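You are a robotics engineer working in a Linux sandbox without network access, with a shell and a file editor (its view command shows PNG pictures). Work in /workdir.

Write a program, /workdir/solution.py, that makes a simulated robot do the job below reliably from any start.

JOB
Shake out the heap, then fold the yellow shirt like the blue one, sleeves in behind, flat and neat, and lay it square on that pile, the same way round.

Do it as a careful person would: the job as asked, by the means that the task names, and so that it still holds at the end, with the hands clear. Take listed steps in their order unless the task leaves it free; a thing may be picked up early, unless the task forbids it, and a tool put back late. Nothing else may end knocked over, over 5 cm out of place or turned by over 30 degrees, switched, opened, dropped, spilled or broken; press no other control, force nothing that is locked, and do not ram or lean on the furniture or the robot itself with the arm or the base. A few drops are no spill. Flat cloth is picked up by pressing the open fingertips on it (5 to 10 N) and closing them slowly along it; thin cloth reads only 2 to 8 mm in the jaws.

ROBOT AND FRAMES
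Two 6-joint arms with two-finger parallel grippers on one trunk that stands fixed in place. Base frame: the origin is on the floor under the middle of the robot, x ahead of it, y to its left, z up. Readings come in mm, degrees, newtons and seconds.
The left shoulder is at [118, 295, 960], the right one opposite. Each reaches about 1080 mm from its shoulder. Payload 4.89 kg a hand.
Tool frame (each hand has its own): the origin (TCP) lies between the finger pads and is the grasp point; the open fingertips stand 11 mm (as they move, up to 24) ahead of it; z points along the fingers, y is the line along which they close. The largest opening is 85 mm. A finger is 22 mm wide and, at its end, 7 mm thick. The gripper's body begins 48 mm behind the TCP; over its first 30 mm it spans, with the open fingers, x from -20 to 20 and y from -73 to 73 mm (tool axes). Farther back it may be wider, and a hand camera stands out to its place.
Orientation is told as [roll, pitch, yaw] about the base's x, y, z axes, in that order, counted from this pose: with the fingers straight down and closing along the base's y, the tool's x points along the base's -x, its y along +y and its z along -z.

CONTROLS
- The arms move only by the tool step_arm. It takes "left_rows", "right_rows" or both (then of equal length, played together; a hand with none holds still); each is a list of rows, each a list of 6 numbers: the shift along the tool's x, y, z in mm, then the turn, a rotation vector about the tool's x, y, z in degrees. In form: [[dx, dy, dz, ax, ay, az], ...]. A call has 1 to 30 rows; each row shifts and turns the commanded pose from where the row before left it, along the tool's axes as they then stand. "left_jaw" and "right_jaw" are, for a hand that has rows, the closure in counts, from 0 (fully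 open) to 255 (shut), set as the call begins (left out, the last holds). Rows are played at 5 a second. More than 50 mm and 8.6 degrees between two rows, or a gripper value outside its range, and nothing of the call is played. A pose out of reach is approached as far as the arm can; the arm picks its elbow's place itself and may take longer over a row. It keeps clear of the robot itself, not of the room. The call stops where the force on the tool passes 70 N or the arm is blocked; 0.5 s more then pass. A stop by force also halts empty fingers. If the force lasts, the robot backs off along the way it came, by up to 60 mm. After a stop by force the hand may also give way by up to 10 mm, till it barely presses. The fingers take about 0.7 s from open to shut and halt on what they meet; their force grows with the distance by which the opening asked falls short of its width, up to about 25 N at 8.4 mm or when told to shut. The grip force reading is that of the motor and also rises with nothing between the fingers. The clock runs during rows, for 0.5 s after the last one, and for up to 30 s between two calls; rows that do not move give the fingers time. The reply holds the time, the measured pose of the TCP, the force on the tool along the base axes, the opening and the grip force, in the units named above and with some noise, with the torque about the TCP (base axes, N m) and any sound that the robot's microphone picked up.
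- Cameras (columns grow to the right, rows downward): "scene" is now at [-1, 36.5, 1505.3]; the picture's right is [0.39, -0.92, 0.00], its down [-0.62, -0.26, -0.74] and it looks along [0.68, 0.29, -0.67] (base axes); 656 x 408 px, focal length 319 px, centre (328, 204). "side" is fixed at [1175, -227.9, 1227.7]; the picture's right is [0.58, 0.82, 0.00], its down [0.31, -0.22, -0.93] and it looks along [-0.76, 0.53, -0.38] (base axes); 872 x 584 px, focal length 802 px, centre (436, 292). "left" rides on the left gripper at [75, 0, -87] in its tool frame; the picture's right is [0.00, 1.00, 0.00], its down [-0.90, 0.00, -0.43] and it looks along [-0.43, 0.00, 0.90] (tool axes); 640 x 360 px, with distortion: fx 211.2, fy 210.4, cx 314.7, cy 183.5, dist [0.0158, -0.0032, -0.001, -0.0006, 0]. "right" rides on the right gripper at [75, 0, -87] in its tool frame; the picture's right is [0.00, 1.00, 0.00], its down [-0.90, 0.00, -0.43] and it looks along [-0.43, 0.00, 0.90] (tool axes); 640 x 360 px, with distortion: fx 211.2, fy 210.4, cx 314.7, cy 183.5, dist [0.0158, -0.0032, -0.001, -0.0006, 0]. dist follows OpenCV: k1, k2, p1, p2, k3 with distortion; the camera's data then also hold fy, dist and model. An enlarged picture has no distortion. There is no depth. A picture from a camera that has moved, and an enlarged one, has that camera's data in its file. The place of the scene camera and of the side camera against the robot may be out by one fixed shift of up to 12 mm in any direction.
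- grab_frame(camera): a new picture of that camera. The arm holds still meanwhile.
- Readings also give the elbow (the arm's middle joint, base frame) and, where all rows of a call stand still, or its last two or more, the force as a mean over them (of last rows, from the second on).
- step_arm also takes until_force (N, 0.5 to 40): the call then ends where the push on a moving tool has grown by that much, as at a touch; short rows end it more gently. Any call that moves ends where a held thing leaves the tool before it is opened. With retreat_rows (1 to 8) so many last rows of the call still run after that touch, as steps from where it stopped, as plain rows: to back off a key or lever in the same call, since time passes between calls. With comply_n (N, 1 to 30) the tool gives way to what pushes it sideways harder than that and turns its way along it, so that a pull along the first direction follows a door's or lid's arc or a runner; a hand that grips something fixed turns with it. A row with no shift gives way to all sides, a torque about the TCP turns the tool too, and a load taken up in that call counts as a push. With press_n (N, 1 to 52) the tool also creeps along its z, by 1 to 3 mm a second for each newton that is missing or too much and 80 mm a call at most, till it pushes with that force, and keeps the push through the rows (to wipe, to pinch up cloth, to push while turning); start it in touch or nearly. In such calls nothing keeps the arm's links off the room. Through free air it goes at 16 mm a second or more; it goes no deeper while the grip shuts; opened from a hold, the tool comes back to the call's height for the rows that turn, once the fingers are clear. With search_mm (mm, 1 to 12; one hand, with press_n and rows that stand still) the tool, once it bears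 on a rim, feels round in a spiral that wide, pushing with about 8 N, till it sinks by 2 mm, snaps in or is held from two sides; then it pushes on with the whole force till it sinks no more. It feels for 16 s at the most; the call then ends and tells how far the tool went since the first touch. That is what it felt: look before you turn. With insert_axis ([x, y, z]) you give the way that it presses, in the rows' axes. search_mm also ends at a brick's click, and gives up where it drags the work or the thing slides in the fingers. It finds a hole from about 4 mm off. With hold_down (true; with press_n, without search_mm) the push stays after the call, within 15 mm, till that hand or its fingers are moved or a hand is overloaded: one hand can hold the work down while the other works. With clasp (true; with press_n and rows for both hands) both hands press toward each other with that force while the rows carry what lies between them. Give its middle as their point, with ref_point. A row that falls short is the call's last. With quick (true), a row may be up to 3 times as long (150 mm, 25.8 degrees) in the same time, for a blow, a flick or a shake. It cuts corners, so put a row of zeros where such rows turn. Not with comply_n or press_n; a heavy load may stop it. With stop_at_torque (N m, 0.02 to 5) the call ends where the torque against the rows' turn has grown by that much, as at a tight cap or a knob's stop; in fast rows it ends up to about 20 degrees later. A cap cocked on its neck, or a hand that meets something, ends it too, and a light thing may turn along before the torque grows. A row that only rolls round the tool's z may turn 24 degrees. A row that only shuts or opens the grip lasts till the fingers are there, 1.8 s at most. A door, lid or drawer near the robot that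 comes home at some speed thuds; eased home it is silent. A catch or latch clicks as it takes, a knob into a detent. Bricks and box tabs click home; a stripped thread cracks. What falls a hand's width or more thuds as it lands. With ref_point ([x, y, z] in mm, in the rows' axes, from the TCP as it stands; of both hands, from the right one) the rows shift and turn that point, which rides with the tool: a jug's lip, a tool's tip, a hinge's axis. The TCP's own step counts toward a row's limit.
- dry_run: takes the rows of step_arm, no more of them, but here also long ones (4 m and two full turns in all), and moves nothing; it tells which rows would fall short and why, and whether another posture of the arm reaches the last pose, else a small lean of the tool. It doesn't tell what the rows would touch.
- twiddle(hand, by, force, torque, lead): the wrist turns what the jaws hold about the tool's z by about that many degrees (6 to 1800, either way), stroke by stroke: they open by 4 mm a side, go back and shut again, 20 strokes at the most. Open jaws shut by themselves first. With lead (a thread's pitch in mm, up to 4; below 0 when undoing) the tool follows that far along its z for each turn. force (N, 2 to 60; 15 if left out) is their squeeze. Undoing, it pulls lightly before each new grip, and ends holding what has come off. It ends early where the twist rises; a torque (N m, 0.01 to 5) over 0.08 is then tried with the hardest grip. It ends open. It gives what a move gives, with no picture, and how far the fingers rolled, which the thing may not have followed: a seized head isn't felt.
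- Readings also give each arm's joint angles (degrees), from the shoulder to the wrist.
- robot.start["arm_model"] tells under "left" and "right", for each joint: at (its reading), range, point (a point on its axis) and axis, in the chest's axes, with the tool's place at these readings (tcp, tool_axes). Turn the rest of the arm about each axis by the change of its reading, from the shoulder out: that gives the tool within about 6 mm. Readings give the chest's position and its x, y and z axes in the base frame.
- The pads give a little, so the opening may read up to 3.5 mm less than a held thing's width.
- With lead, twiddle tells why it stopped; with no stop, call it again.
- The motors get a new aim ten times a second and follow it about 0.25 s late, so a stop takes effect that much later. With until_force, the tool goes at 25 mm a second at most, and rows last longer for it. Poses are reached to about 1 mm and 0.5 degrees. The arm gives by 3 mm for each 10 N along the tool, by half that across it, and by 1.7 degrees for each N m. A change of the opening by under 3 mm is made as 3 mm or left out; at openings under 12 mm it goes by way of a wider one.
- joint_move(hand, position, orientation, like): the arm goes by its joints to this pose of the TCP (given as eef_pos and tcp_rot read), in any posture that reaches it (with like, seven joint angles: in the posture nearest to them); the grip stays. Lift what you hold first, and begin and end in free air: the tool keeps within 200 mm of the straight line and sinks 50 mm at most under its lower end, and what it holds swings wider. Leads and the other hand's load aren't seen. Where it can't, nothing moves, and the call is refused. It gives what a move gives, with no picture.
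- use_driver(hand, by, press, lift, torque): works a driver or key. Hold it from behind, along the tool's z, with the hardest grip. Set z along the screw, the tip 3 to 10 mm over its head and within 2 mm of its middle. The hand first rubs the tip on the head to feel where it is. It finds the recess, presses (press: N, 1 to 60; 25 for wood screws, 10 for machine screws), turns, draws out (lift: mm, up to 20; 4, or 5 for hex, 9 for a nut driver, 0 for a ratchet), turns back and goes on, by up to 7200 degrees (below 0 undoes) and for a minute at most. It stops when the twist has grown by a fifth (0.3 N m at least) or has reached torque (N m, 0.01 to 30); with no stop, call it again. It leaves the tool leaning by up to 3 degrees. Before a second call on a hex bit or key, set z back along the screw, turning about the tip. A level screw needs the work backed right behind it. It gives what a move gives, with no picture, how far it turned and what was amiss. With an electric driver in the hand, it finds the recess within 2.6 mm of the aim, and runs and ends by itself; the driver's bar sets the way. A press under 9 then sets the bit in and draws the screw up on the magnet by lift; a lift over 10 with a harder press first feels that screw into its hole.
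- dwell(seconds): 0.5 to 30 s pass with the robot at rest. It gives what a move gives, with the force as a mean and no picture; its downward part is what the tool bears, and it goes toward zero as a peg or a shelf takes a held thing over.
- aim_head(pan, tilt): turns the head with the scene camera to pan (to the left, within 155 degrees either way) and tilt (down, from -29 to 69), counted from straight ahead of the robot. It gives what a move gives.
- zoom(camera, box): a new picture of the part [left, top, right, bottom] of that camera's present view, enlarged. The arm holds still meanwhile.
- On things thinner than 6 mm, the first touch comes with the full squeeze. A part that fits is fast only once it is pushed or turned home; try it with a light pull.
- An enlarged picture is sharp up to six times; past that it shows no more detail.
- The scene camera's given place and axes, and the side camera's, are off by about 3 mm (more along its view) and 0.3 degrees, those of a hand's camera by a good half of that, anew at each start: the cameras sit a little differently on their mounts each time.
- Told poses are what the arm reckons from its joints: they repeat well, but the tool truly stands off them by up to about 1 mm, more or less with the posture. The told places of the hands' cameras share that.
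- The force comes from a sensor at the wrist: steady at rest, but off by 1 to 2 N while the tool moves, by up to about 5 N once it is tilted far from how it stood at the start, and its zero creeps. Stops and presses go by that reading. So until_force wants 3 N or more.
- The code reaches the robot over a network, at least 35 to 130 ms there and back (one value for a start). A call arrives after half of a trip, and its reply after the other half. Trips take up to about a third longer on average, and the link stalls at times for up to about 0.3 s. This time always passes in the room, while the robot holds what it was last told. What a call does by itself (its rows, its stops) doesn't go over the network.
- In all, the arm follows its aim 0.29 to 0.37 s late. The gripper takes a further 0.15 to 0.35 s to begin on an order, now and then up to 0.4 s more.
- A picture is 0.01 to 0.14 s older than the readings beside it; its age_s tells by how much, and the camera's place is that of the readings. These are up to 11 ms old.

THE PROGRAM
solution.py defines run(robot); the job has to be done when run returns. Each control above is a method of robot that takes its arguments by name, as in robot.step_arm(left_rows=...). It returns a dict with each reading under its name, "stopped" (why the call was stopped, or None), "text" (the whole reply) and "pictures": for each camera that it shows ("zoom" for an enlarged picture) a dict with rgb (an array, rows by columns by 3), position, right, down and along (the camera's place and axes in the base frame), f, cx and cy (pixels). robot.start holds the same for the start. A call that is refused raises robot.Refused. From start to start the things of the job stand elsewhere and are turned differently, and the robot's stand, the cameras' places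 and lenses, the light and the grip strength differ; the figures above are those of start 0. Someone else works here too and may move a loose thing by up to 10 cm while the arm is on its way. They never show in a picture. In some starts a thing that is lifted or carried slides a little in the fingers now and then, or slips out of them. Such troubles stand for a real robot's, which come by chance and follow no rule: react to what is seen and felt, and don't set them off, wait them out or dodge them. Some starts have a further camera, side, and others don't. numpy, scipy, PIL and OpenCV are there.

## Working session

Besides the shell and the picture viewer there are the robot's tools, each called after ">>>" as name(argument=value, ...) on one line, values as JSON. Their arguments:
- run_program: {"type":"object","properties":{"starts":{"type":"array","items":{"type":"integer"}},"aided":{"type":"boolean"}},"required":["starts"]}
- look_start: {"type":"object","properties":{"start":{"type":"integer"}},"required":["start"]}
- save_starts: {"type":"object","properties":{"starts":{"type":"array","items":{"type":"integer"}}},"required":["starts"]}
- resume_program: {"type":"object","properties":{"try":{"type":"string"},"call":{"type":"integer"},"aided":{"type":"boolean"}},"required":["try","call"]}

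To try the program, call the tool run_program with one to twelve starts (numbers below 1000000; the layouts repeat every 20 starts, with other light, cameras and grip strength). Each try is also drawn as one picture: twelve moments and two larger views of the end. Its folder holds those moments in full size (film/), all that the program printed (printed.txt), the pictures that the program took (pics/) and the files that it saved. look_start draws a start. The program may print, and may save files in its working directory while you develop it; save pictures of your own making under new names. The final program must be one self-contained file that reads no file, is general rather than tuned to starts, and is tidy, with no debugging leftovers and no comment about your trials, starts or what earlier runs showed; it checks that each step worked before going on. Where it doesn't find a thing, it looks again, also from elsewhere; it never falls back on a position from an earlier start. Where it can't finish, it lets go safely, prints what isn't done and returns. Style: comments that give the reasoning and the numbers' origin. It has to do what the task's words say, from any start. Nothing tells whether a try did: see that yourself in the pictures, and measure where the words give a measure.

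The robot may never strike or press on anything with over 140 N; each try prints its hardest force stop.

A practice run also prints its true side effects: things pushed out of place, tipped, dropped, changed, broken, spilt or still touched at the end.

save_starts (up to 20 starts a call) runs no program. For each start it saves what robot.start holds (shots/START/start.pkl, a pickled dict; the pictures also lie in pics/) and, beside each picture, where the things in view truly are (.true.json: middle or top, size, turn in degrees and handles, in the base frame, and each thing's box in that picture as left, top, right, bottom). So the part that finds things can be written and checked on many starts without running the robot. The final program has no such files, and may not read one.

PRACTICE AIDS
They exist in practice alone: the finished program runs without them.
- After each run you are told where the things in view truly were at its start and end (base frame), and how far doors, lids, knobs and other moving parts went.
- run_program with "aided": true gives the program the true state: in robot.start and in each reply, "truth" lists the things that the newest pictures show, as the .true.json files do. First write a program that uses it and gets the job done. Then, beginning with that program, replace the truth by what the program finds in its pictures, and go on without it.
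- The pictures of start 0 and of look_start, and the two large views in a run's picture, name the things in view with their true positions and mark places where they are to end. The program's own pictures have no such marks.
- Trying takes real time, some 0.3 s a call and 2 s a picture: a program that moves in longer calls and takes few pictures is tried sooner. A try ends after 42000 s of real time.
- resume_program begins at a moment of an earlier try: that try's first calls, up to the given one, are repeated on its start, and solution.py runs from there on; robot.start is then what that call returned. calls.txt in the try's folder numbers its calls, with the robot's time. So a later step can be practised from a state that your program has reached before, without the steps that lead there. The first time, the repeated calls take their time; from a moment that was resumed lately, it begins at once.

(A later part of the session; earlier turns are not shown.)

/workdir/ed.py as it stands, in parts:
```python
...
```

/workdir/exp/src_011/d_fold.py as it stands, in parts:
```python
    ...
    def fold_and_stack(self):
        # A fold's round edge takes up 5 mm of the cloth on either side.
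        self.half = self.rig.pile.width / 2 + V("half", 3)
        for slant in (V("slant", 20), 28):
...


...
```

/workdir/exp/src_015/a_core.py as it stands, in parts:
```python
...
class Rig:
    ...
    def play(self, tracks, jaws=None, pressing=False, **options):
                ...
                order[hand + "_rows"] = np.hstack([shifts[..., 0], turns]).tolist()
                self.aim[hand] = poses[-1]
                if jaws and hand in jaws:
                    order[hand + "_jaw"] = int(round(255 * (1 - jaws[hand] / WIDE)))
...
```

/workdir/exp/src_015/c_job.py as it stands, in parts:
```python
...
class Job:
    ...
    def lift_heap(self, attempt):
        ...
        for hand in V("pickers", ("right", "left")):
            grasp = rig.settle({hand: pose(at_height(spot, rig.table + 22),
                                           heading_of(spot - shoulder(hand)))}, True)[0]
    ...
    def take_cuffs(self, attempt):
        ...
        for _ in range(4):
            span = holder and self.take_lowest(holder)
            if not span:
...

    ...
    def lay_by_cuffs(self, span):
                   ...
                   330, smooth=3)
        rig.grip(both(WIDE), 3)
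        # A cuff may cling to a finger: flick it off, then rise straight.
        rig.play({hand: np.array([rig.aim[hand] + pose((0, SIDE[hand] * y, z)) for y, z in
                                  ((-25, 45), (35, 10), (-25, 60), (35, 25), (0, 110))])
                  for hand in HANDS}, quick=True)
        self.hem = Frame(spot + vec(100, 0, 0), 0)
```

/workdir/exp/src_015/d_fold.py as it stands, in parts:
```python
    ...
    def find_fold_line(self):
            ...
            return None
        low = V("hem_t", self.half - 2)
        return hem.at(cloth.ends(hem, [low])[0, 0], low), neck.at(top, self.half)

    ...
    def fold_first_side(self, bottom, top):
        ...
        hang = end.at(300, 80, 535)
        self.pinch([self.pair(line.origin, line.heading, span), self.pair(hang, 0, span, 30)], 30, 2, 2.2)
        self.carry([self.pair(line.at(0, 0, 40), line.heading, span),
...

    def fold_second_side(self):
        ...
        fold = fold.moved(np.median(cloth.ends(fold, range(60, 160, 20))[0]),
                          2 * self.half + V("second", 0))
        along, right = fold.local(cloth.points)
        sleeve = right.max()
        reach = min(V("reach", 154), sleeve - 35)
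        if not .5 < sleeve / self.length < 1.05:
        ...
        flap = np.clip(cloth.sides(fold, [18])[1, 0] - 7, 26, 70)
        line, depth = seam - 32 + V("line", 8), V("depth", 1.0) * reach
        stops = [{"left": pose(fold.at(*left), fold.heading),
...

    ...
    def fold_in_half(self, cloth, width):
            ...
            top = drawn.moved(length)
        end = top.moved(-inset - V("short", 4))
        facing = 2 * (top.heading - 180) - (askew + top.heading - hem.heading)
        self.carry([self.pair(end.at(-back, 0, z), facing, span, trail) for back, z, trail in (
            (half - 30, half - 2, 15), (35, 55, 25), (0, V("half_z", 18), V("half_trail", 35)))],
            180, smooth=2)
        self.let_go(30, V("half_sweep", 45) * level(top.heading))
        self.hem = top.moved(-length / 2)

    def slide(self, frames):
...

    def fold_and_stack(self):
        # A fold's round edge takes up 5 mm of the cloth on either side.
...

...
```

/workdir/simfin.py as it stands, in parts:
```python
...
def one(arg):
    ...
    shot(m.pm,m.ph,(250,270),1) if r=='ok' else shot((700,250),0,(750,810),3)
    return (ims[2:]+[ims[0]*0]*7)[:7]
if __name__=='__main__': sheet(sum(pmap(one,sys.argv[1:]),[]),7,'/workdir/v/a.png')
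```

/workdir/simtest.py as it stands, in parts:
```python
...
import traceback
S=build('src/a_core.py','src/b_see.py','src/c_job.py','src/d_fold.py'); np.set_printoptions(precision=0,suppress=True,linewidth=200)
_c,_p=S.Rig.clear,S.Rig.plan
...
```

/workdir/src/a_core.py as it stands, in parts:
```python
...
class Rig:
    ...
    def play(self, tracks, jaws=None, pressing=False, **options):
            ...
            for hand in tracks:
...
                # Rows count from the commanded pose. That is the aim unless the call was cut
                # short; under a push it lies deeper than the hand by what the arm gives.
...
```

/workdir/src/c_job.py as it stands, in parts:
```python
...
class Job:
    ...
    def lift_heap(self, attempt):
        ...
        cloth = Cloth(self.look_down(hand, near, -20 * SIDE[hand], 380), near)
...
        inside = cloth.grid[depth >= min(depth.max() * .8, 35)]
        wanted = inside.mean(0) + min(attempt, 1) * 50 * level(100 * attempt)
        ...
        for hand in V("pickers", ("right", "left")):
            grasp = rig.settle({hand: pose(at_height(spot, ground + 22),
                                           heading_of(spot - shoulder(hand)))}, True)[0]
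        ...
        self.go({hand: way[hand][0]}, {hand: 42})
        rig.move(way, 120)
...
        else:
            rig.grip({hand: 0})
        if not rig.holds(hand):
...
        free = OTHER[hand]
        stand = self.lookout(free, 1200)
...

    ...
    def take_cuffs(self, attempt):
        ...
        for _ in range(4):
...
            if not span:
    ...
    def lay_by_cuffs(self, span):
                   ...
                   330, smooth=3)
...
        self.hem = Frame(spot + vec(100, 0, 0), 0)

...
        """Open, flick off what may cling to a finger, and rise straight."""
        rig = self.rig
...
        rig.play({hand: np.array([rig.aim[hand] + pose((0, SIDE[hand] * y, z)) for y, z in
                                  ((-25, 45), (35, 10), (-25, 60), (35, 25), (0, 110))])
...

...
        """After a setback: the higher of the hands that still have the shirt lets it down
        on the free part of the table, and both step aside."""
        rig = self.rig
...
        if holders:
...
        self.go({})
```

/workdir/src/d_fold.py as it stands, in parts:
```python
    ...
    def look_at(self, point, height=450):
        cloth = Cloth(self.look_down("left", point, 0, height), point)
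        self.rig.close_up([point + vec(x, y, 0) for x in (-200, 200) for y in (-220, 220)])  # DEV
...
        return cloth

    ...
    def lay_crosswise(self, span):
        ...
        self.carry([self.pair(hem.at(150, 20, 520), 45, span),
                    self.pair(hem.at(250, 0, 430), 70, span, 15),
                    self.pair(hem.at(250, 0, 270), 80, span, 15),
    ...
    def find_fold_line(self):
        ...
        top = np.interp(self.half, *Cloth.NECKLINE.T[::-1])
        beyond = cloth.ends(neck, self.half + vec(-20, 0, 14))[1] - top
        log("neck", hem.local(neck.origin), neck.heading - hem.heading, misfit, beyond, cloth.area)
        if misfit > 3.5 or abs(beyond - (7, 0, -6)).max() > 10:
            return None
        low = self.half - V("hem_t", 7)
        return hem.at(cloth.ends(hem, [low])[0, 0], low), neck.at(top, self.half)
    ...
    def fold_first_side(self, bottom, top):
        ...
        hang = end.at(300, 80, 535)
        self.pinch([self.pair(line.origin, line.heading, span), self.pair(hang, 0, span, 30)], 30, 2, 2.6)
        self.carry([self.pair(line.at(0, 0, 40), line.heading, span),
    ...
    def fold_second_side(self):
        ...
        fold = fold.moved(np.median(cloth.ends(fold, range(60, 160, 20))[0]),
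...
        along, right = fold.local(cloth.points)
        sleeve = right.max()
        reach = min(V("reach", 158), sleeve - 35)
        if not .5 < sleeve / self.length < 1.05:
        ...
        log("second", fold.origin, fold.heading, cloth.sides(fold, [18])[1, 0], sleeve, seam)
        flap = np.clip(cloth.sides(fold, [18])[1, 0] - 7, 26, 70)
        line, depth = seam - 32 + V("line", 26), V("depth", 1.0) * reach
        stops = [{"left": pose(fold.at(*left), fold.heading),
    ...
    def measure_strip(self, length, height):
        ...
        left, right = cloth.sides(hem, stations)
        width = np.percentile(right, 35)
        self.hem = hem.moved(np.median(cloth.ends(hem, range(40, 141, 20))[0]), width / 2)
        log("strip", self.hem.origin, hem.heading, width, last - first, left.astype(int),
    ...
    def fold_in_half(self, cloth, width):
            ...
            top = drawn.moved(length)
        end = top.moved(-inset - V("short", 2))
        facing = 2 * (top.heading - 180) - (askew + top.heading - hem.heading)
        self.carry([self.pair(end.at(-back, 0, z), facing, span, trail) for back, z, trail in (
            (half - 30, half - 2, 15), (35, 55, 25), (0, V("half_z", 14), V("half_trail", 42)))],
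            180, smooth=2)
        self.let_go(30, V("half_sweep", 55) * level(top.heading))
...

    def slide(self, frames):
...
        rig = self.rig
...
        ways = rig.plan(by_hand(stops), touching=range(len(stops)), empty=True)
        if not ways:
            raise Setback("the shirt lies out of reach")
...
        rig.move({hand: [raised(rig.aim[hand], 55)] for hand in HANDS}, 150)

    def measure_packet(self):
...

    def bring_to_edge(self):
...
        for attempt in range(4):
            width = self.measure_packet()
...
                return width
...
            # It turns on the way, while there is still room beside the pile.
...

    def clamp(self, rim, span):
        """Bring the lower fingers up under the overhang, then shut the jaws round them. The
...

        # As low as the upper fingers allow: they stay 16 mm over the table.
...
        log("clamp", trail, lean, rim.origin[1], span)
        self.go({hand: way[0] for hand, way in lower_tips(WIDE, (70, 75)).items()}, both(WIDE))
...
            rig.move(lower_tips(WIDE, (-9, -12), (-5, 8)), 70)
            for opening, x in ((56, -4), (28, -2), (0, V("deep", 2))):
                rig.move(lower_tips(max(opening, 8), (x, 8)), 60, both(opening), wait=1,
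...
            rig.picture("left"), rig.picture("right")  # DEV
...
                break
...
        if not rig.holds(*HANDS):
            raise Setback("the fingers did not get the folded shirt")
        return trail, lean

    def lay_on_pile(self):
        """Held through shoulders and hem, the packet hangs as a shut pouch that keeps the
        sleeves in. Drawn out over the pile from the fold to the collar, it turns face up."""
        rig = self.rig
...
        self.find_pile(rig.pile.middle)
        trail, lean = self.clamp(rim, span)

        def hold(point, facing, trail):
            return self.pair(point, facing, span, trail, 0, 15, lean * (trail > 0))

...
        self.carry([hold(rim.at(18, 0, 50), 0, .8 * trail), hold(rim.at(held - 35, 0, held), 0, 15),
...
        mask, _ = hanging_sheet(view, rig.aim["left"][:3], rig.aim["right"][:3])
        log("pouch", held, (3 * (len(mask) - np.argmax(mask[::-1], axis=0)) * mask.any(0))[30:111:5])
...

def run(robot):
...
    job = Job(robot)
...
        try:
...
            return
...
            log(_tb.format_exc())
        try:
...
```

```bash
cd /workdir; export OMP_NUM_THREADS=1 OPENBLAS_NUM_THREADS=1; python3 - <<'E'
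from ed import *
sub('src/c_job.py',
("""        depth, ground = cloth.depth(cloth.mask & (rig.pile.distance(cloth.grid) > 0)), rig.table
        if depth.max() < 35:  # nearly all of it lies on the pile
            depth, ground = cloth.depth(cloth.mask & (rig.pile.distance(cloth.grid) == 0)), rig.pile.middle[2]
""","""        beside = rig.pile.distance(cloth.grid) > 0
        depth, ground = cloth.depth(cloth.mask & beside), rig.table
        if depth.max() < 35 < cloth.depth(cloth.mask & ~beside).max():
            depth, ground = cloth.depth(cloth.mask & ~beside), rig.pile.middle[2]
"""),
("pose(at_height(spot, rig.table + 22),","pose(at_height(spot, ground + 22),"),
("""        rig.move(way, 120)
        rig.grip({hand: 0})
        if not rig.holds(hand):
            return None
""","""        rig.move(way, 120)
        if attempt and ground == rig.table:  # by now it may lie too flat for a plain grasp
            self.pinch([{hand: raised(grasp[hand], -22)}], 42, 4)
        else:
            rig.grip({hand: 0})
        if not rig.holds(hand):
            raise Setback("the fingers did not get the heap")
"""),
("span = holder and self.take_lowest(holder)","span = self.take_lowest(holder)"),
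("""        rig.grip(both(WIDE), 3)
        # A cuff may cling to a finger: flick it off, then rise straight.
        rig.play({hand: np.array([rig.aim[hand] + pose((0, SIDE[hand] * y, z)) for y, z in
                                  ((-25, 45), (35, 10), (-25, 60), (35, 25), (0, 110))])
                  for hand in HANDS}, quick=True)
        self.hem = Frame(spot + vec(100, 0, 0), 0)
""","""        self.flick_off(HANDS)
        self.hem = Frame(spot + vec(100, 0, 0), 0)

    def flick_off(self, hands):
        \"\"\"Open, flick off what may cling to a finger, and rise straight.\"\"\"
        rig = self.rig
        rig.grip(dict.fromkeys(hands, WIDE), 3)
        rig.play({hand: np.array([rig.aim[hand] + pose((0, SIDE[hand] * y, z)) for y, z in
                                  ((-25, 45), (35, 10), (-25, 60), (35, 25), (0, 110))])
                  for hand in hands}, quick=True)

    def put_down(self):
        \"\"\"After a setback: the higher of the hands that still have the shirt lets it down
        on the free part of the table, and both step aside.\"\"\"
        rig = self.rig
        holders = sorted(filter(rig.holds, HANDS), key=lambda hand: -rig.aim[hand][2])
        if holders:
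            hand, free = holders[0], OTHER[holders[0]]
            rig.grip({free: WIDE}, 3)
            spot = self.beside_pile(max(rig.edge + 200, 650), 130, 220, 300)
            over = pose(spot + 480 * UP, heading_of(spot - shoulder(hand)), 30)
            away = ahead(rig.aim[free], -60) + pose((0, 60 * SIDE[free], 30))
            rig.move(rig.plan({free: [away], hand: [raised(rig.aim[hand], 15)]}))
            self.go({hand: rig.settle({hand: over})[0][hand]})
            rig.move(rig.plan({hand: [pose(spot + 70 * UP, over[3])]}), 300)
            self.flick_off([hand])
        self.go({})
"""))
sub('src/d_fold.py',
("""        self.rig.close_up([point + vec(x, y, 0) for x in (-200, 200) for y in (-220, 220)])  # DEV
""","""        self.rig.close_up([point + vec(x, y, 0) for x in (-200, 200) for y in (-220, 220)])  # DEV
        self.follow_pile()
"""),
('V("hem_t", self.half - 2)','self.half - V("hem_t", 7)'),
("30, 2, 2.2)","30, 2, 2.6)"),
('2 * self.half + V("second", 0))','2 * self.half + V("second", 8))'),
('V("reach", 154)','V("reach", 158)'),('V("line", 8)','V("line", 26)'),
('V("short", 4)','V("short", 2)'),('V("half_z", 18), V("half_trail", 35)','V("half_z", 14), V("half_trail", 42)'),('V("half_sweep", 45)','V("half_sweep", 55)'),
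("        self.hem = top.moved(-length / 2)\n","        self.hem, self.length = top.moved(-length / 2), length\n"))
between('src/d_fold.py',"    def slide(self, frames):","    def clamp(self, rim, span):",'''    def slide(self, frames):
        """Lay the open fingertips on the packet and slide it through these frames. Pressed
        down to 12 mm, it pushes back with about 6 N."""
        rig = self.rig
        stops = [self.pair(frame.at(0, 0, V("slide_z", 7)), frame.heading - 180, 110, splay=12) for frame in frames]
        ways = rig.plan(by_hand(stops), touching=range(len(stops)), empty=True)
        if not ways:
            raise Setback("the shirt lies out of reach")
        self.go({hand: raised(way[0], 55) for hand, way in ways.items()}, both(50))
        rig.move({hand: way[:1] for hand, way in ways.items()}, 90, pressing=True)
        rig.move({hand: way[1:] for hand, way in ways.items()}, 110, smooth=2, pressing=True, **V("slide", {}))
        rig.move({hand: [raised(rig.aim[hand], 55)] for hand in HANDS}, 150)

    def measure_packet(self):
        """Square the frame to the edge of the last fold, and centre it on the far half.
        Returns the width there."""
        cloth = self.look_at(self.hem.at(self.length / 4, 0, 15), 420)
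        across = self.hem.moved(0, np.median(self.hem.local(cloth.points)[1]), 90)
        stations = np.arange(-56, 57, 8.)
        fold = squared(across, stations, cloth.sides(across, stations)[0]).moved(0, 0, -90)
        left, right = np.median(cloth.sides(fold, np.linspace(.25, .37, 5) * self.length), axis=1)
        self.hem = fold.moved(0, (left + right) / 2)
        log("packet", self.hem.origin, self.hem.heading, right - left, self.hem.origin[0] - self.rig.edge, cloth.ends(self.hem, [-60, 0, 60])[1], cloth.area)
        if cloth.area > 1.3 * self.rig.pile.length * self.rig.pile.width:
            raise Setback("the shirt did not stay folded in half")
        return right - left

    def bring_to_edge(self):
        """A pinch from above gets the upper layers only. So the packet is slid till hem and
        shoulders stand out over the table's edge, where fingers can get under them. A half
        is 0.43 of the length or more, so 0.375 on the table leaves 20 mm of hem to take.
        Returns the packet's width."""
        rig, kept = self.rig, V("kept", .375) * self.length
        for attempt in range(4):
            width = self.measure_packet()
            askew = nearest(self.hem.heading, 180) - 180
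            if -9 < self.hem.origin[0] - rig.edge - kept < 7 and abs(askew) < 5:
                return width
            middle, x = self.hem.moved(80), rig.edge + kept - 80
            end = Frame(self.beside_pile(x, 85, width / 2 + 14, 40), middle.heading - askew)
            # It turns on the way, while there is still room beside the pile.
            turned = Frame(end.origin + min(abs(askew), 45) * vec(.8, 1, 0), end.heading)
            start = Frame(at_height(middle.origin, rig.table), middle.heading)
            self.slide([start, Frame((start.origin + turned.origin) / 2, start.heading - askew / 2),
                        turned, end])
            self.hem = end.moved(-80)
        raise Setback("the folded shirt could not be slid to the table's edge")

''')
between('src/d_fold.py',"        # As low as the upper fingers allow","def run(robot):",'''        # As low as the upper fingers allow: they stay 16 mm over the table.
        low = max(16 - WIDE * np.sin(np.radians(trail)), -38)
        log("clamp", trail, lean, rim.origin[1], span)
        self.go({hand: way[0] for hand, way in lower_tips(WIDE, (70, 75)).items()}, both(WIDE))
        rig.move(lower_tips(WIDE, (-45, 60), (-55, 25)))
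        for last_try in (False, True):
            rig.move(lower_tips(WIDE, (-55, low + 7), (-25, low), (-11, low)), 90)
            rig.move(lower_tips(WIDE, (-9, -12), (-5, 8)), 70)
            for opening, x in ((56, -4), (28, -2), (0, V("deep", 2))):
                rig.move(lower_tips(max(opening, 8), (x, 8)), 60, both(opening), wait=1,
                         rest=0 if opening else 2, pressing=True)
            rig.picture("left"), rig.picture("right")  # DEV
            # Shoulder and hem read 4 to 8 mm together, a shoulder alone 3.
            if last_try or sum(map(rig.opening, HANDS)) > V("both", 7.8):
                break
            rig.move(lower_tips(8, (-12, 8)), 60)
            rig.move(lower_tips(WIDE, (-25, 8), (-55, 8)), 60, both(WIDE))
        if not rig.holds(*HANDS):
            raise Setback("the fingers did not get the folded shirt")
        return trail, lean

    def lay_on_pile(self):
        """Held through shoulders and hem, the packet hangs as a shut pouch that keeps the
        sleeves in. Drawn out over the pile from the fold to the collar, it turns face up."""
        rig = self.rig
        span = np.clip(self.bring_to_edge() - V("narrower", 38), 112, 150)
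        rim = Frame(vec(rig.edge, self.hem.at(.3 * self.length)[1], rig.table), 0)
        held = self.hem.origin[0] - rig.edge + 3
        self.find_pile(rig.pile.middle)
        trail, lean = self.clamp(rim, span)

        def hold(point, facing, trail):
            return self.pair(point, facing, span, trail, 0, 15, lean * (trail > 0))

        high = rim.at(max(held, 560 - rig.edge), -30, held + 110)
        self.carry([hold(rim.at(18, 0, 50), 0, .8 * trail), hold(rim.at(held - 35, 0, held), 0, 15),
                    hold(high, 0, 5)], 200, smooth=4, rest=1)
        view = rig.close_up([high + vec(0, 170, 30), high - vec(0, 170, 330)])
        mask, _ = hanging_sheet(view, rig.aim["left"][:3], rig.aim["right"][:3])
        log("pouch", held, (3 * (len(mask) - np.argmax(mask[::-1], axis=0)) * mask.any(0))[30:111:5])
        if 3 * np.flatnonzero(mask.any(1)).max(initial=0) > 1.55 * held:
            raise Setback("the folded shirt fell open in the air")
        self.follow_pile()
        pile = Frame(rig.pile.middle, rig.pile.heading)
        # 32 mm of it are in the jaws. The fold touches down early, to be drawn straight.
        last = (held - 32) / 2 + V("last", 0)
        near = last - held + V("near", -12)
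        self.carry([hold((high + pile.at(near, 0, held + 60)) / 2, pile.heading / 2, 0),
                    hold(pile.at(near - 5, 0, held + 40), pile.heading, 0)], 200, smooth=4)
        self.carry([hold(pile.at(along, 0, z), pile.heading, trail) for along, z, trail in (
            (near, held - 4, 0), (near + .45 * held, .72 * held, -15), (last - 18, 48, -30),
            (last, V("last_z", 22), V("last_trail", -30)))], 150, smooth=2)
        self.let_go(36, 45 * level(pile.heading))

    def pat_flat(self, places):
        """The sleeves have sunk into the fold and keep it round; pats settle them."""
        rig = self.rig
        pile = Frame(rig.pile.middle, rig.pile.heading)
        stops = [self.pair(pile.at(along, right, z), pile.heading, 104, splay=12)
                 for along, right in places for z in (58, V("pat_z", 12), 58)]
        ways = rig.plan(by_hand(stops), touching=range(len(stops)), empty=True)
        if ways:
            self.go({hand: way[0] for hand, way in ways.items()}, both(V("pat_open", 30)))
            for first in range(0, len(stops), 3):
                rig.move({hand: way[max(first - 1, 0):first + 2] for hand, way in ways.items()}, 130, rest=1, pressing=True)
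            rig.move({hand: way[-1:] for hand, way in ways.items()}, 130)

    def inspect(self):
        """Hold the outline against the pile's, with the task's measures."""
        pile = self.rig.pile
        frame = Frame(pile.middle + 12 * UP, pile.heading)
        cloth = Cloth(self.look_down("right", frame.origin, 20, 340), frame.origin)
        self.go({})
        self.rig.close_up([frame.origin + vec(x, y, 0) for x in (-150, 150) for y in (-150, 150)])  # DEV
        stations = range(-60, 61, 10)
        edges = np.median([cloth.ends(frame, stations), cloth.sides(frame, stations)], axis=2)
        utmost = np.array([(places.min(), places.max()) for places in frame.local(cloth.points)])
        off = edges - np.outer((pile.length, pile.width), (-.5, .5))
        bare = np.sum(opened(blue(cloth.rgb) & ~cloth.mask, 13) & (pile.distance(cloth.grid) < 100))
        log("final", edges, utmost, pile.length, pile.width, bare)
        if cloth.motif() is None or frame.local(cloth.motif())[0] > 0:
            raise Setback("the shirt does not lie the same way round as the pile")
        if abs(off).max() > 25 or abs(np.diff(off)).max() > 25 or bare:
            raise Setback("the shirt does not match the pile's edges")
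        # The collar's own tips stand 7 mm farther out than a stray part may.
        if (abs(utmost - edges) > ((15, 22), (15, 15))).any():
            raise Setback("a part of the shirt sticks out")

    def fold(self):
        self.half = self.rig.pile.width / 2 + V("half", 2)
        for slant in (V("slant", 10), 18, 14):
            self.lay_face_up(slant)
            line = self.find_fold_line()
            if line:
                break
        else:
            raise Setback("the shoulder did not come to lie clear")
        self.fold_first_side(*line)
        self.finish()

    def finish(self):
        self.fold_second_side()
        self.fold_in_half(*self.tuck_in())
        self.lay_on_pile()
        self.pat_flat(V("pats", [(-45, -18), (-45, 18)]))
        self.inspect()

    def attempt(self, number):
        if self.rig.pile:
            self.find_pile(self.rig.pile.middle)
        else:
            self.survey()
        span = self.take_cuffs(number)
        self.shake_out(span)
        self.lay_by_cuffs(span)
        self.fold()


''')
s=open('src/d_fold.py').read(); s=s[:s.index("def run(robot):")]+'''def run(robot):
    """Whatever goes wrong, the shirt is a heap again at worst, so the job begins afresh."""
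    job = Job(robot)
    for number in range(7):
        try:
            job.attempt(number)
            print("The yellow shirt lies folded on the pile.")
            return
        except (Setback, robot.Refused) as setback:
            print(f"Setback: {setback}.")
            log(_tb.format_exc())
        try:
            job.put_down()
        except (Setback, robot.Refused):
            log(_tb.format_exc())
            job.rig.grip(both(WIDE))
        if job.rig.reading["clock"] > 720:  # an attempt takes four minutes
            break
    print("Not done: the yellow shirt does not lie neatly folded on the pile.")
'''
open('src/d_fold.py','w').write(s)
sub('src/a_core.py',("""                self.aim[hand] = poses[-1]
""",""),("""                # Rows count from the commanded pose. That""","""                self.aim[hand] = tracks[hand][first:first + 30][-1]
                # Rows count from the commanded pose. That"""))
E
sed -i 's/fold_and_stack/fold/g' reach.py simfin.py simtest.py; cat simtest.py | head -30; grep -n "def ready" -A10 sim.py; grep -n "def build" -A16 sim.py; grep -n "gripper_width\|def \|class " mock.py | cut -c1-220
```

```text
"""own sim, from S1 on, with the real program: simtest.py layout[:key=value...] (keys c, up, and V keys) ..."""
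from sim import *
import traceback
S=build('src/a_core.py','src/b_see.py','src/c_job.py','src/d_fold.py'); np.set_printoptions(precision=0,suppress=True,linewidth=200)
_c,_p=S.Rig.clear,S.Rig.plan
def clear(r,tr):
    ok=_c(r,tr)
    if not ok:
        n=len(next(iter(tr.values()))); T={h:tr.get(h,np.tile(r.aim[h],(n,1))) for h in H}; A={h:S.Postures(h,T[h]) for h in H}
        g=S.Postures.gaps(A['left'].balls,A['right'].balls).diagonal(); k=g.argmin()
        if g[k]<=-4: S.log('WHY gap',g[k],T['left'][k],T['right'][k])
        for h in tr:
            if not A[h].reachable.all(): k=np.argmin(A[h].reachable); S.log('WHY reach',h,k,n,T[h][k],A[h].stretch[k])
            hr=r.headroom(A[h].balls)
            if hr.min()<=0: S.log('WHY room',h,T[h][hr.argmin()],hr.min())
    return ok
def plan(r,ways,touching=(),empty=False,**kw):
    o=_p(r,ways,touching,empty,**kw)
    if o is None and empty:
        import itertools
        S.log('WHY turns',[(t,[k for k,w in enumerate(zip(*ways.values())) if not np.isfinite(r.settle({h:S.half_turned(x) if u else x for h,x,u in zip(ways,w,t)},k in touching)[1])]) for t in itertools.product((0,1),repeat=len(ways))],[w[0] for w in ways.values()])
    elif o is None:
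        for k,w in enumerate(zip(*ways.values())):
            if not np.isfinite(r.settle(dict(zip(ways,w)),k in touching)[1]): S.log('WHY stop',k,w,[r.settle({h:x},k in touching)[1] for h,x in zip(ways,w)])
    return o
S.Rig.clear,S.Rig.plan=clear,plan
def one(arg):
    i,*o=arg.split(':'); i=int(i); S.VAR.clear(); S.VAR.update(eval('dict(%s)'%','.join(o))); c,up=S.V('c',13),S.V('up',1); m=Sim(i,c=c,mut=.35); j=ready(S,m,log=f'/tmp/sim{i}.txt'); ims=[]
    hem=S.vec(max(EDGE[i]+37,520)+115,max(m.pm[1]+410,280),730); m.c.flat(hem[:2],183,up); m.dwell(.2); j.hem=S.Frame(hem,0)
    look=j.look_at
115:def ready(S,m,cls='Job',log=None):
116-    if log: S._LOG[0]=open(log,'w')
117-    j=getattr(S,cls)(S._Spy(m)); j.rig.table=730.; j.rig.edge=EDGE[m.i]+0.; j.rig.pile=S.Pile(m.pm.copy(),m.ph,183.,180.); j.rig.turn_head(18,38); return j
118-def pmap(f,items):
119-    import multiprocessing as mp
120-    cv2.setNumThreads(0)
121-    with mp.get_context('fork').Pool(2) as p: return p.map(f,items,1)
111:def build(*files):
112-    src=''.join(open('/workdir/'+f).read() for f in (*files,'src/dev.py'))+'\nT0=0; LIMIT=1e12\n'; import linecache
113-    linecache.cache['solution.py']=(len(src),None,src.splitlines(True),'solution.py')
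114-    S=types.ModuleType('S'); sys.modules['S']=S; exec(compile(src,'solution.py','exec'),S.__dict__); S._LOG[0]=open('/dev/null','w'); return S
115-def ready(S,m,cls='Job',log=None):
116-    if log: S._LOG[0]=open(log,'w')
117-    j=getattr(S,cls)(S._Spy(m)); j.rig.table=730.; j.rig.edge=EDGE[m.i]+0.; j.rig.pile=S.Pile(m.pm.copy(),m.ph,183.,180.); j.rig.turn_head(18,38); return j
118-def pmap(f,items):
119-    import multiprocessing as mp
120-    cv2.setNumThreads(0)
121-    with mp.get_context('fork').Pool(2) as p: return p.map(f,items,1)
8:def sym(half): return half+[(a,-t) for a,t in half[::-1]]
9:class Mock:
10:    class Refused(Exception): pass
11:    def __init__(s,i,front=True):
19:    def step_arm(s,**k):
33:            if h+'_jaw' in k: assert 0<=k[h+'_jaw']<=255; s.r[h+'_gripper_width']=max(4,85*(1-k[h+'_jaw']/255))
36:    def cam(s,c):
41:    def render(s,c,size,name):
43:        def poly(P,col):
73:    def grab_frame(s,camera): return s.render(*s.cam(camera),camera)
74:    def zoom(s,camera,box):
78:    def aim_head(s,pan,tilt): s.head=(pan,tilt); return s.r
79:    def dwell(s,seconds): return s.r
84:    def clear(r,tr):
95:    def plan(r,ways,touching=(),empty=False,**kw):
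```

```bash
cd /workdir; export OMP_NUM_THREADS=1 OPENBLAS_NUM_THREADS=1; sed -i 's/V("slide_z", 7)/V("slide_z", 8)/' src/d_fold.py; sed -i 's/j.rig.turn_head(18,38); return j/j.rig.turn_head(18,38); j.from_head=j.rig.pile; j.follow_pile=lambda:0; return j/' sim.py; sed -i 's/return (ims\[2:\]+/return (ims[0:]+/; s/and c==.right.: ims/and c=="none": ims/' simfin.py; rm /tmp/side_*; timeout 570 python3 simfin.py 3:c=17 5:c=18,line=44 2>&1 | tr '|' '\n' | cut -c1-200 | tail -24
```

```text
5:c=18,line=44 
 Setback('the shoulder did not come to lie clear')
3:c=17 
 Setback("the folded shirt could not be slid to the table's edge") 
 WHY stop 1 [[1055.7, 311.1, 1178.7, 256.0, -10.0, 55.0], [1004.5, 105.6, 1141.3, 76.0, 10.0, -55.0]] [0.0, inf] 
 WHY stop 0 [[1015.0, 370.2, 1245.0, 90.0, 0.0, -60.0], [1015.0, 63.0, 1245.0, 90.0, 0.0, -60.0]] [0.0, inf] 
 WHY stop 1 [[1045.0, 370.2, 1185.0, 90.0, 0.0, -60.0], [1045.0, 63.0, 1185.0, 90.0, 0.0, -60.0]] [0.0, inf] 
 WHY stop 0 [[1000.0, 370.2, 1245.0, 90.0, 0.0, -60.0], [1000.0, 63.0, 1245.0, 90.0, 0.0, -60.0]] [0.0, inf] 
 WHY stop 1 [[1030.0, 370.2, 1185.0, 90.0, 0.0, -60.0], [1030.0, 63.0, 1185.0, 90.0, 0.0, -60.0]] [0.0, inf] 
 WHY stop 1 [[1015.0, 370.2, 1185.0, 90.0, 0.0, -60.0], [1015.0, 63.0, 1185.0, 90.0, 0.0, -60.0]] [0.0, inf] 
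 WHY reach left 2 3 [516.6, 460.2, 803.0, 90.0, 0.0, -44.0] 162.63 
 top [326.17, 3.38] 342.46 0.77 205.58 
 WHY reach right 0 4 [587.2, 297.8, 748.6, 7.6, 18.0, -27.0] 818.19 
 packet [680.8, 133.7, 730.0] 93.32 219.14 160.8 [183.9, 180.4, 166.8] 38296.0 
 packet [737.7, 204.3, 730.0] 187.5 194.43 217.66 [222.3, 231.1, 211.1] 40028.0 
 packet [690.8, 176.8, 730.0] 186.34 176.69 170.83 [206.1, 195.5, 176.7] 33408.0 
 packet [679.7, 158.2, 730.0] 178.49 178.2 159.65 [181.4, 180.9, 174.5] 30012.0
```

View /workdir/v/a.png

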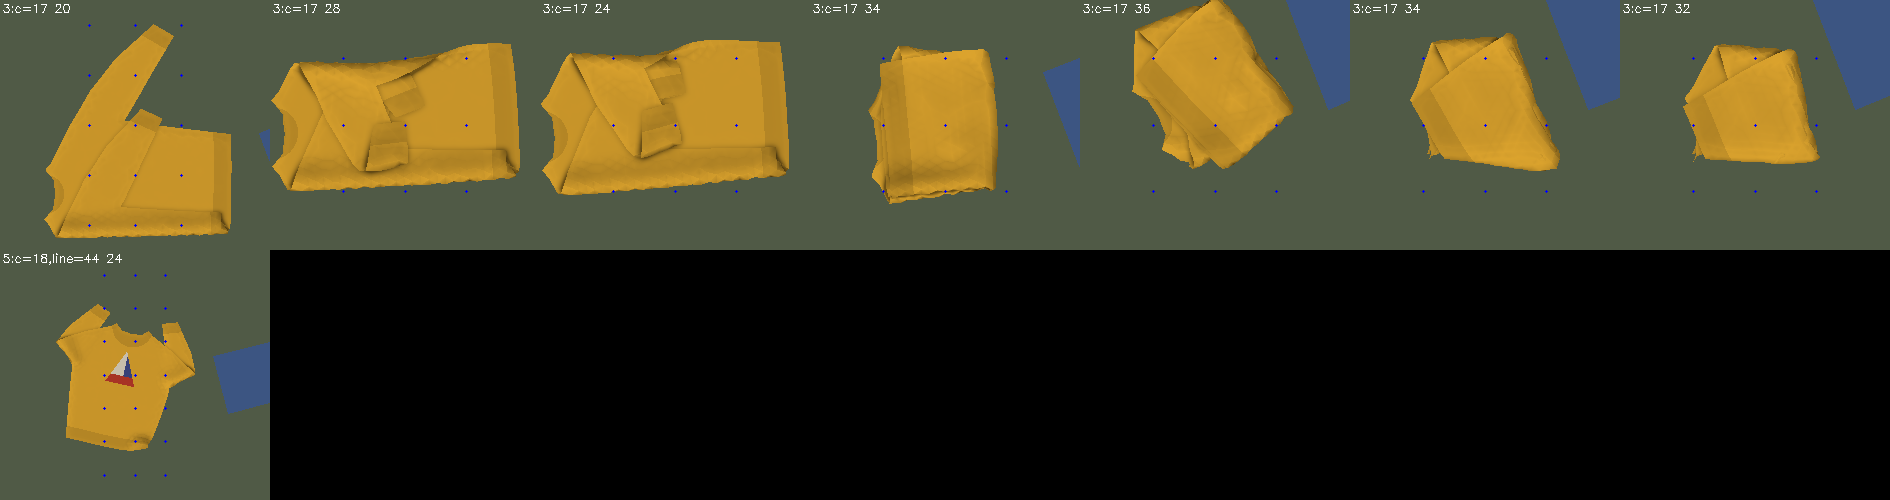

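```bash
cd /workdir; cat > /tmp/q6.py <<'E'
import sys; sys.path.insert(0,'/workdir')
from st import *
ims=[]
for k in sys.argv[2:]:
    S=shots(f'runs/{sys.argv[1]}_start{k}')
    t=[f for w,f in S if 'tuck_in' in w and 'zoom' in f and 'follow' not in w]
    if t: ims+=[lab(crop(t[0],600)[130:470].copy(),k)]
sheet(ims,3,'v/a.png')
E
python3 /tmp/q6.py 015 20 21 28 30 31 32 34 36 39
```

```text
(no output)
```

View /workdir/v/a.png

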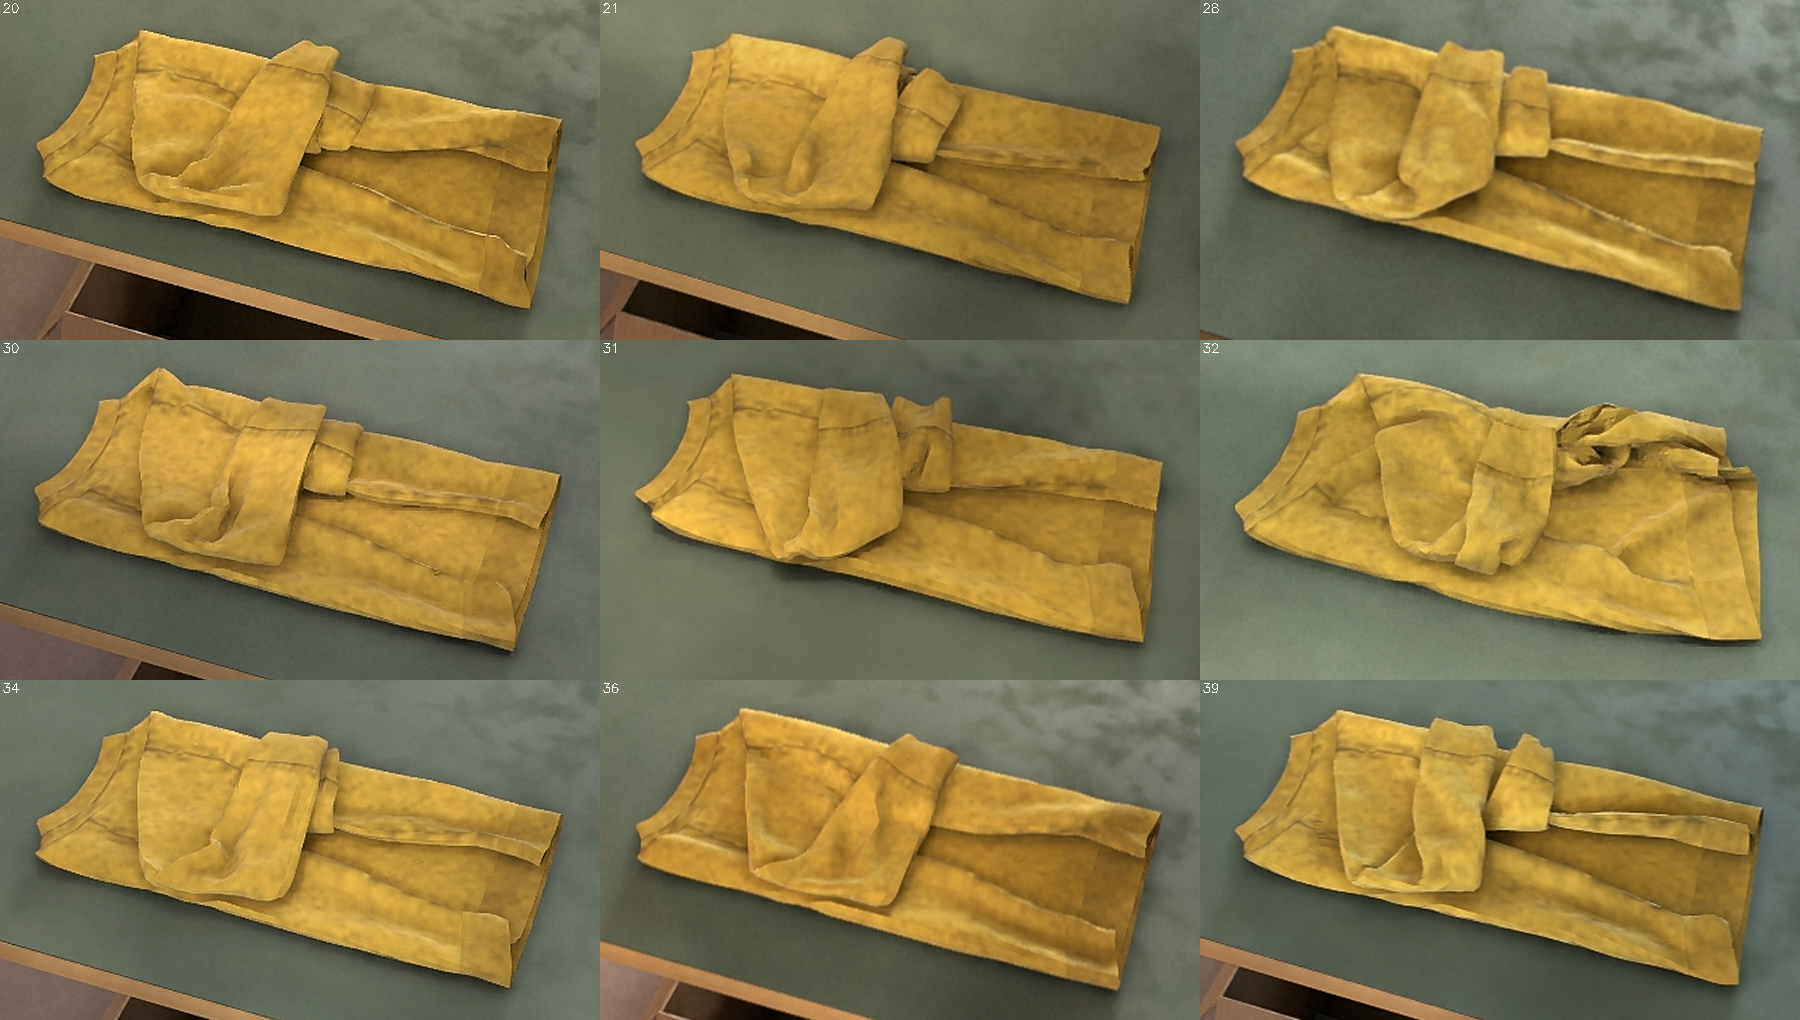

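```bash
cd /workdir; export OMP_NUM_THREADS=1 OPENBLAS_NUM_THREADS=1; python3 - <<'E'
from ed import *
sub('src/d_fold.py',('self.half - V("hem_t", 7)','self.half - V("hem_t", 3)'),('V("second", 8)','V("second", 0)'),('V("half", 2)','V("half", 3)'),
("self.half + vec(-20, 0, 14)","self.half + vec(-20, 0, 10)"),("(7, 0, -6)).max()","(8, 0, -5)).max()"),
("""        rig.move({hand: way[1:] for hand, way in ways.items()}, 110, smooth=2, pressing=True, **V("slide", {}))
""","""        rig.play({hand: np.array([rig.aim[hand]] * 4) for hand in HANDS}, press_n=V("slide_n", 6))
        rig.move({hand: [raised(stop, rig.aim[hand][2] - stop[2]) for stop in way[1:]]
                  for hand, way in ways.items()}, 110, smooth=2, pressing=True)
"""),
("""slide it through these frames. Pressed
        down to 12 mm, it pushes back with about 6 N.""","slide it through these frames."),
("[1, 0] - 7, 26, 70)","[1, 0] - 7, 30, 70)"),
("self.pair(hem.at(250, 0, 430), 70, span, 15),","self.pair(hem.at(230, 0, 430), 62, span, 15),"))
E
rm -f /tmp/side_*; timeout 570 python3 simfin.py 3:c=16,slant=16 5:c=16,line=44,slant=16 2>&1 | tr '|' '\n' | grep -v "WHY stop" | cut -c1-200 | tail -24
```

```text
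5:c=16,line=44,slant=16 
 Setback("the folded shirt could not be slid to the table's edge") 
 WHY reach left 0 3 [505.7, 412.1, 746.7, 90.0, 0.0, -44.0] 171.03 
 top [322.25, -9.4] 345.47 1.08 199.54 
 WHY reach right 0 4 [542.6, 288.3, 750.1, 8.5, 24.0, -42.0] 817.62 
 packet [613.9, 139.5, 730.0] 85.38 209.96 193.87 [190.8, 175.7, 168.4] 37364.0 
 packet [565.9, 111.5, 730.0] 160.97 260.27 145.92 [154.6, 181.1, 180.5] 37800.0 
 packet [540.1, 103.9, 730.0] 158.04 245.86 120.11 [130.7, 151.3, 151.8] 34360.0 
 packet [546.7, 95.1, 730.0] 170.13 279.89 126.68 [135.5, 152.1, 149.8] 36816.0
3:c=16,slant=16 
 Setback("the folded shirt could not be slid to the table's edge") 
 WHY reach left 2 3 [516.6, 457.6, 803.0, 90.0, 0.0, -44.0] 162.44 
 top [340.03, -8.27] 357.68 0.73 164.7 
 WHY reach right 1 4 [561.4, 334.8, 752.2, 4.6, 24.0, -27.1] 830.17 
 packet [634.5, 132.1, 730.0] 90.0 178.0 114.49 [178.2, 170.2, 172.2] 30268.0 
 packet [719.3, 204.6, 730.0] 186.34 174.26 199.31 [158.4, 173.6, 189.3] 30376.0 
 packet [690.0, 161.7, 730.0] 177.14 170.99 170.0 [158.6, 171.6, 188.6] 30116.0 
 packet [690.3, 160.3, 730.0] 176.42 173.04 170.29 [156.3, 172.0, 185.8] 30080.0
```

View /workdir/v/a.png

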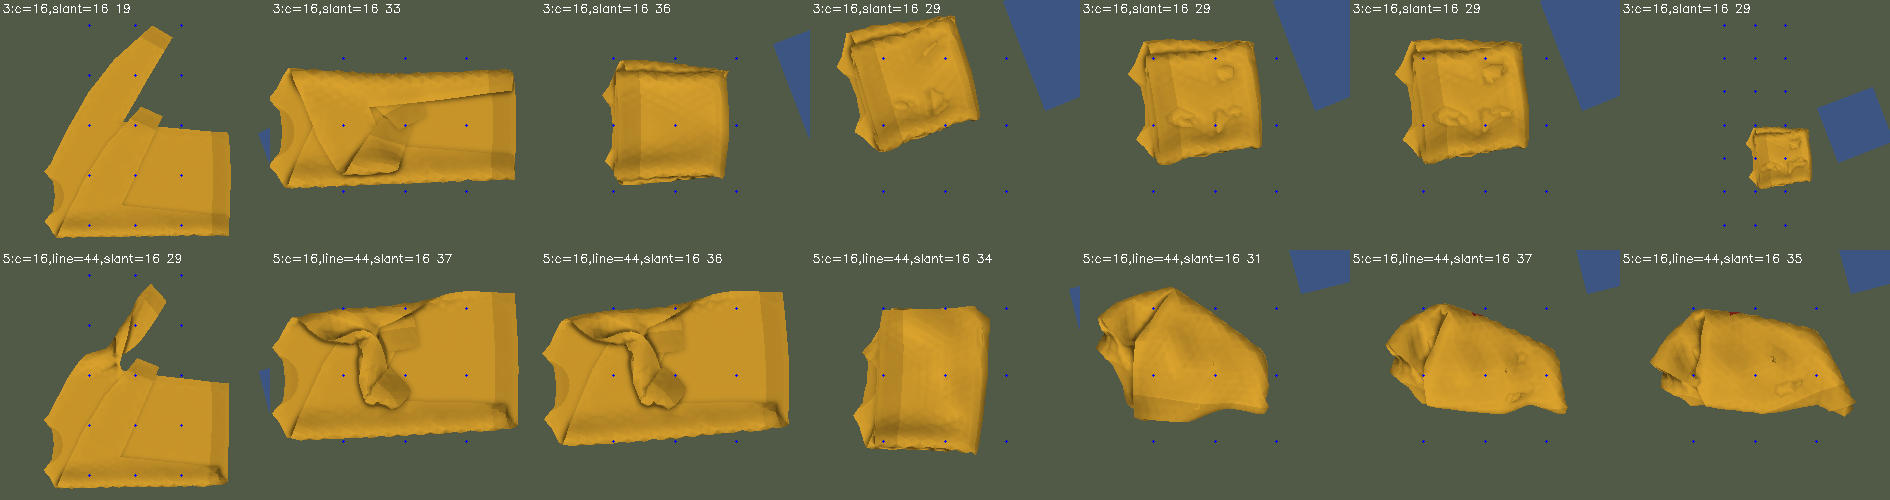

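```bash
cd /workdir; grep -n "press" sim.py mock.py cloth.py | cut -c1-330
```

```text
sim.py:57:        super().step_arm(**k); n=len(tr[h])-1; dt=s.c.DT*s.c.SUB; press='press_n' in k; rate=30 if press else 110; T=n*.2+.7
sim.py:59:        if press:
sim.py:76:            if press and h+'_jaw' not in k: s.c.W[s.pin[h][0]]=1; s.pin[h]=None
sim.py:77:            if press: s.p[h]=(s.q[h][0]+.35*k['press_n']*s.q[h][1][:,2],s.p[h][1])
mock.py:21:        assert not(k.get('quick') and 'press_n' in k)
mock.py:34:        s.r['clock']=round(s.r['clock']+n*.2+.65+(3 if 'press_n' in k else 0),1)
mock.py:82:    np.set_printoptions(precision=0,suppress=True,linewidth=200); why=[]
```

```bash
cd /workdir; sed -n 48,84p sim.py | cut -c1-260
```

```text
        if s.asleep and abs(B-B0).max()>1e-3 and min(np.min(np.sum((c.X-b[0])**2,axis=1)) for b in B[:6])<60**2: s.asleep=False
        if not s.asleep: c.tick(np.ascontiguousarray(np.concatenate([B0,(B-B0)/c.SUB],1)))
        if s.every and s.t>=s.next: s.next+=s.every[0]; s.film.append(s.every[1](s))
    def record(s,dt,f): s.every=(dt,f); s.next=s.t
    def step_arm(s,**k):
        t0=time.process_time(); hs=[h for h in H if h+'_rows' in k]; tr={}
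        for h in hs:
            p,R=s.p[h]; tr[h]=[np.c_[R,p]]
            for r in k[h+'_rows']: p=p+R@r[:3]; R=R@Rot.from_rotvec(r[3:],degrees=True).as_matrix(); tr[h].append(np.c_[R,p])
        super().step_arm(**k); n=len(tr[h])-1; dt=s.c.DT*s.c.SUB; press='press_n' in k; rate=30 if press else 110; T=n*.2+.7
        if 'until_force' in k: tr={h:[tr[h][0],np.c_[s.p[h][1],s.p[h][0]]] for h in hs}; n=1; T=.9
        if press:
            for h in hs:
                p,R=s.p[h]; d=(s.low(h,p,R,s.w[h])-3)*np.array([0,0,1.]); tr[h]=tr[h][:1]+[m+np.c_[np.zeros((3,3)),d] for m in tr[h][1:]]
                if h+'_jaw' in k: T=max(T,.6+s.w[h]/rate)
                else: p,R=s.q[h]; L=(s.c.X[:,:3]-p)@R; ins=np.flatnonzero((abs(L[:,0])<13)&(abs(abs(L[:,1])-s.w[h]/2-4)<7)&(L[:,2]<45)); s.pin[h]=(ins,L[ins]); s.c.W[ins]=0
        ts=np.arange(0,T,dt); ker=np.ones(int(.2/dt))
        for h in hs:
            M=np.array(tr[h]).reshape(-1,12); M=np.stack([np.convolve(np.interp(np.arange(-.4,T,dt),np.arange(n+1)*.2,x),ker/len(ker),'valid')[:len(ts)] for x in M.T],1).reshape(-1,3,4)
            U,_,Vt=np.linalg.svd(M[:,:,:3]); tr[h]=(M[:,:,3],U@Vt)
        ex={h:max(0,s.q[h][0][2]-tr[h][0][0][2]) for h in hs}; want=dict(ex)
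        for j,t in enumerate(ts):
            for h in hs:
                if t>.3 and h+'_jaw' in k: s.goal[h]=85*(1-k[h+'_jaw']/255)
                if j%5==0: m=min(j+5,len(ts)-1); want[h]=max(0,s.low(h,tr[h][0][m],tr[h][1][m],s.w[h]))
                ex[h]+=np.clip(want[h]-ex[h],-.1,.3)
            s.tick({h:(tr[h][0][j]+[0,0,ex[h]],tr[h][1][j]) for h in hs},rate)
        for h in hs:
            if press and h+'_jaw' not in k: s.c.W[s.pin[h][0]]=1; s.pin[h]=None
            if press: s.p[h]=(s.q[h][0]+.35*k['press_n']*s.q[h][1][:,2],s.p[h][1])
            s.r[h+'_eef_pos']=s.q[h][0].round(1).tolist(); s.r[h+'_ft_force']=[0,0,round(1.9*float(ex[h]),1)]
        if all(s.pin[h] and len(s.pin[h][0]) for h in H):
            a,b=(s.pin[h][0] for h in H); d=s.c.X[a,:3].mean(0)-s.c.X[b,:3].mean(0); L=np.linalg.norm(d); F=.4*max(L+3-np.linalg.norm(s.c.R[a].mean(0)-s.c.R[b].mean(0)),0)*d/L
            s.r['left_ft_force']=(-F).round(1).tolist(); s.r['right_ft_force']=F.round(1).tolist()
        for h in H: s.r[h+'_gripper_width']=round(float(s.read[h]),1)
        if not s.asleep:
            for _ in range(40): s.tick({},rate)
```

```bash
cd /workdir; export OMP_NUM_THREADS=1 OPENBLAS_NUM_THREADS=1; python3 - <<'E'
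from ed import *
sub('src/d_fold.py',
("""        rig.play({hand: np.array([rig.aim[hand]] * 4) for hand in HANDS}, press_n=V("slide_n", 6))
""","""        if V("level", 0):
            rig.play({hand: np.array([rig.aim[hand]] * 4) for hand in HANDS}, press_n=V("slide_n", 6))
"""),
("110, smooth=2, pressing=True)","110, smooth=2, **(dict(pressing=True) if V('level', 0) else dict(wait=2, press_n=5)))"),
("        width = np.percentile(right, 35)\n","        width = min(np.percentile(right, 35), 2 * self.half - 6)\n"))
E
rm -f /tmp/side_5*; timeout 570 python3 simfin.py 3:c=16,slant=16 3:c=16,line=44,slant=16 2>&1 | tr '|' '\n' | grep -v "WHY stop" | cut -c1-200 | tail -24
```

```text
3:c=16,slant=16 
 ok 
 top [336.91, -4.99] 357.73 1.1 164.28 
 WHY reach right 1 4 [564.2, 332.3, 751.5, 4.1, 24.0, -27.1] 830.33 
 packet [640.8, 127.9, 730.0] 91.3 177.91 120.8 [180.8, 169.5, 172.1] 30064.0 
 packet [651.5, 147.2, 730.0] 177.61 179.93 131.52 [156.5, 155.0, 165.5] 27356.0 
 clamp 50 0 151.64 141.93 
 pouch 134.52 [0, 0, 0, 99, 114, 117, 105, 84, 57, 72, 84, 114, 120, 120, 0, 0, 0] 
 WHY reach right 3 4 [824.0, -79.3, 863.0, 111.1, 15.0, 15.0] 817.16 
 final [[-72.4, 90.5], [-86.5, 88.7]] [[-75.2, 94.3], [-91.4, 95.0]] 181.73 181.26 0
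3:c=16,line=44,slant=16 
 Setback('the shirt does not lie the same way round as the pile') 
 top [343.18, -0.16] 355.18 0.98 158.71 
 WHY reach right 0 4 [582.5, 319.0, 750.5, 2.8, 30.1, -27.0] 811.34 
 packet [651.0, 141.8, 730.0] 90.0 184.0 130.97 [176.0, 166.0, 166.0] 29628.0 
 packet [650.4, 153.0, 730.0] 180.0 180.0 130.4 [160.0, 158.0, 152.0] 27128.0 
 clamp 50 0 153.0 142.0 
 pouch 133.4 [0, 0, 0, 114, 120, 120, 102, 84, 66, 69, 105, 132, 135, 132, 57, 0, 0] 
 WHY reach right 3 4 [823.5, -79.5, 863.0, 111.1, 15.0, 15.0] 816.67 
 final [[-76.2, 88.1], [-85.4, 90.6]] [[-82.0, 93.4], [-92.2, 95.3]] 181.6 181.17 0
```

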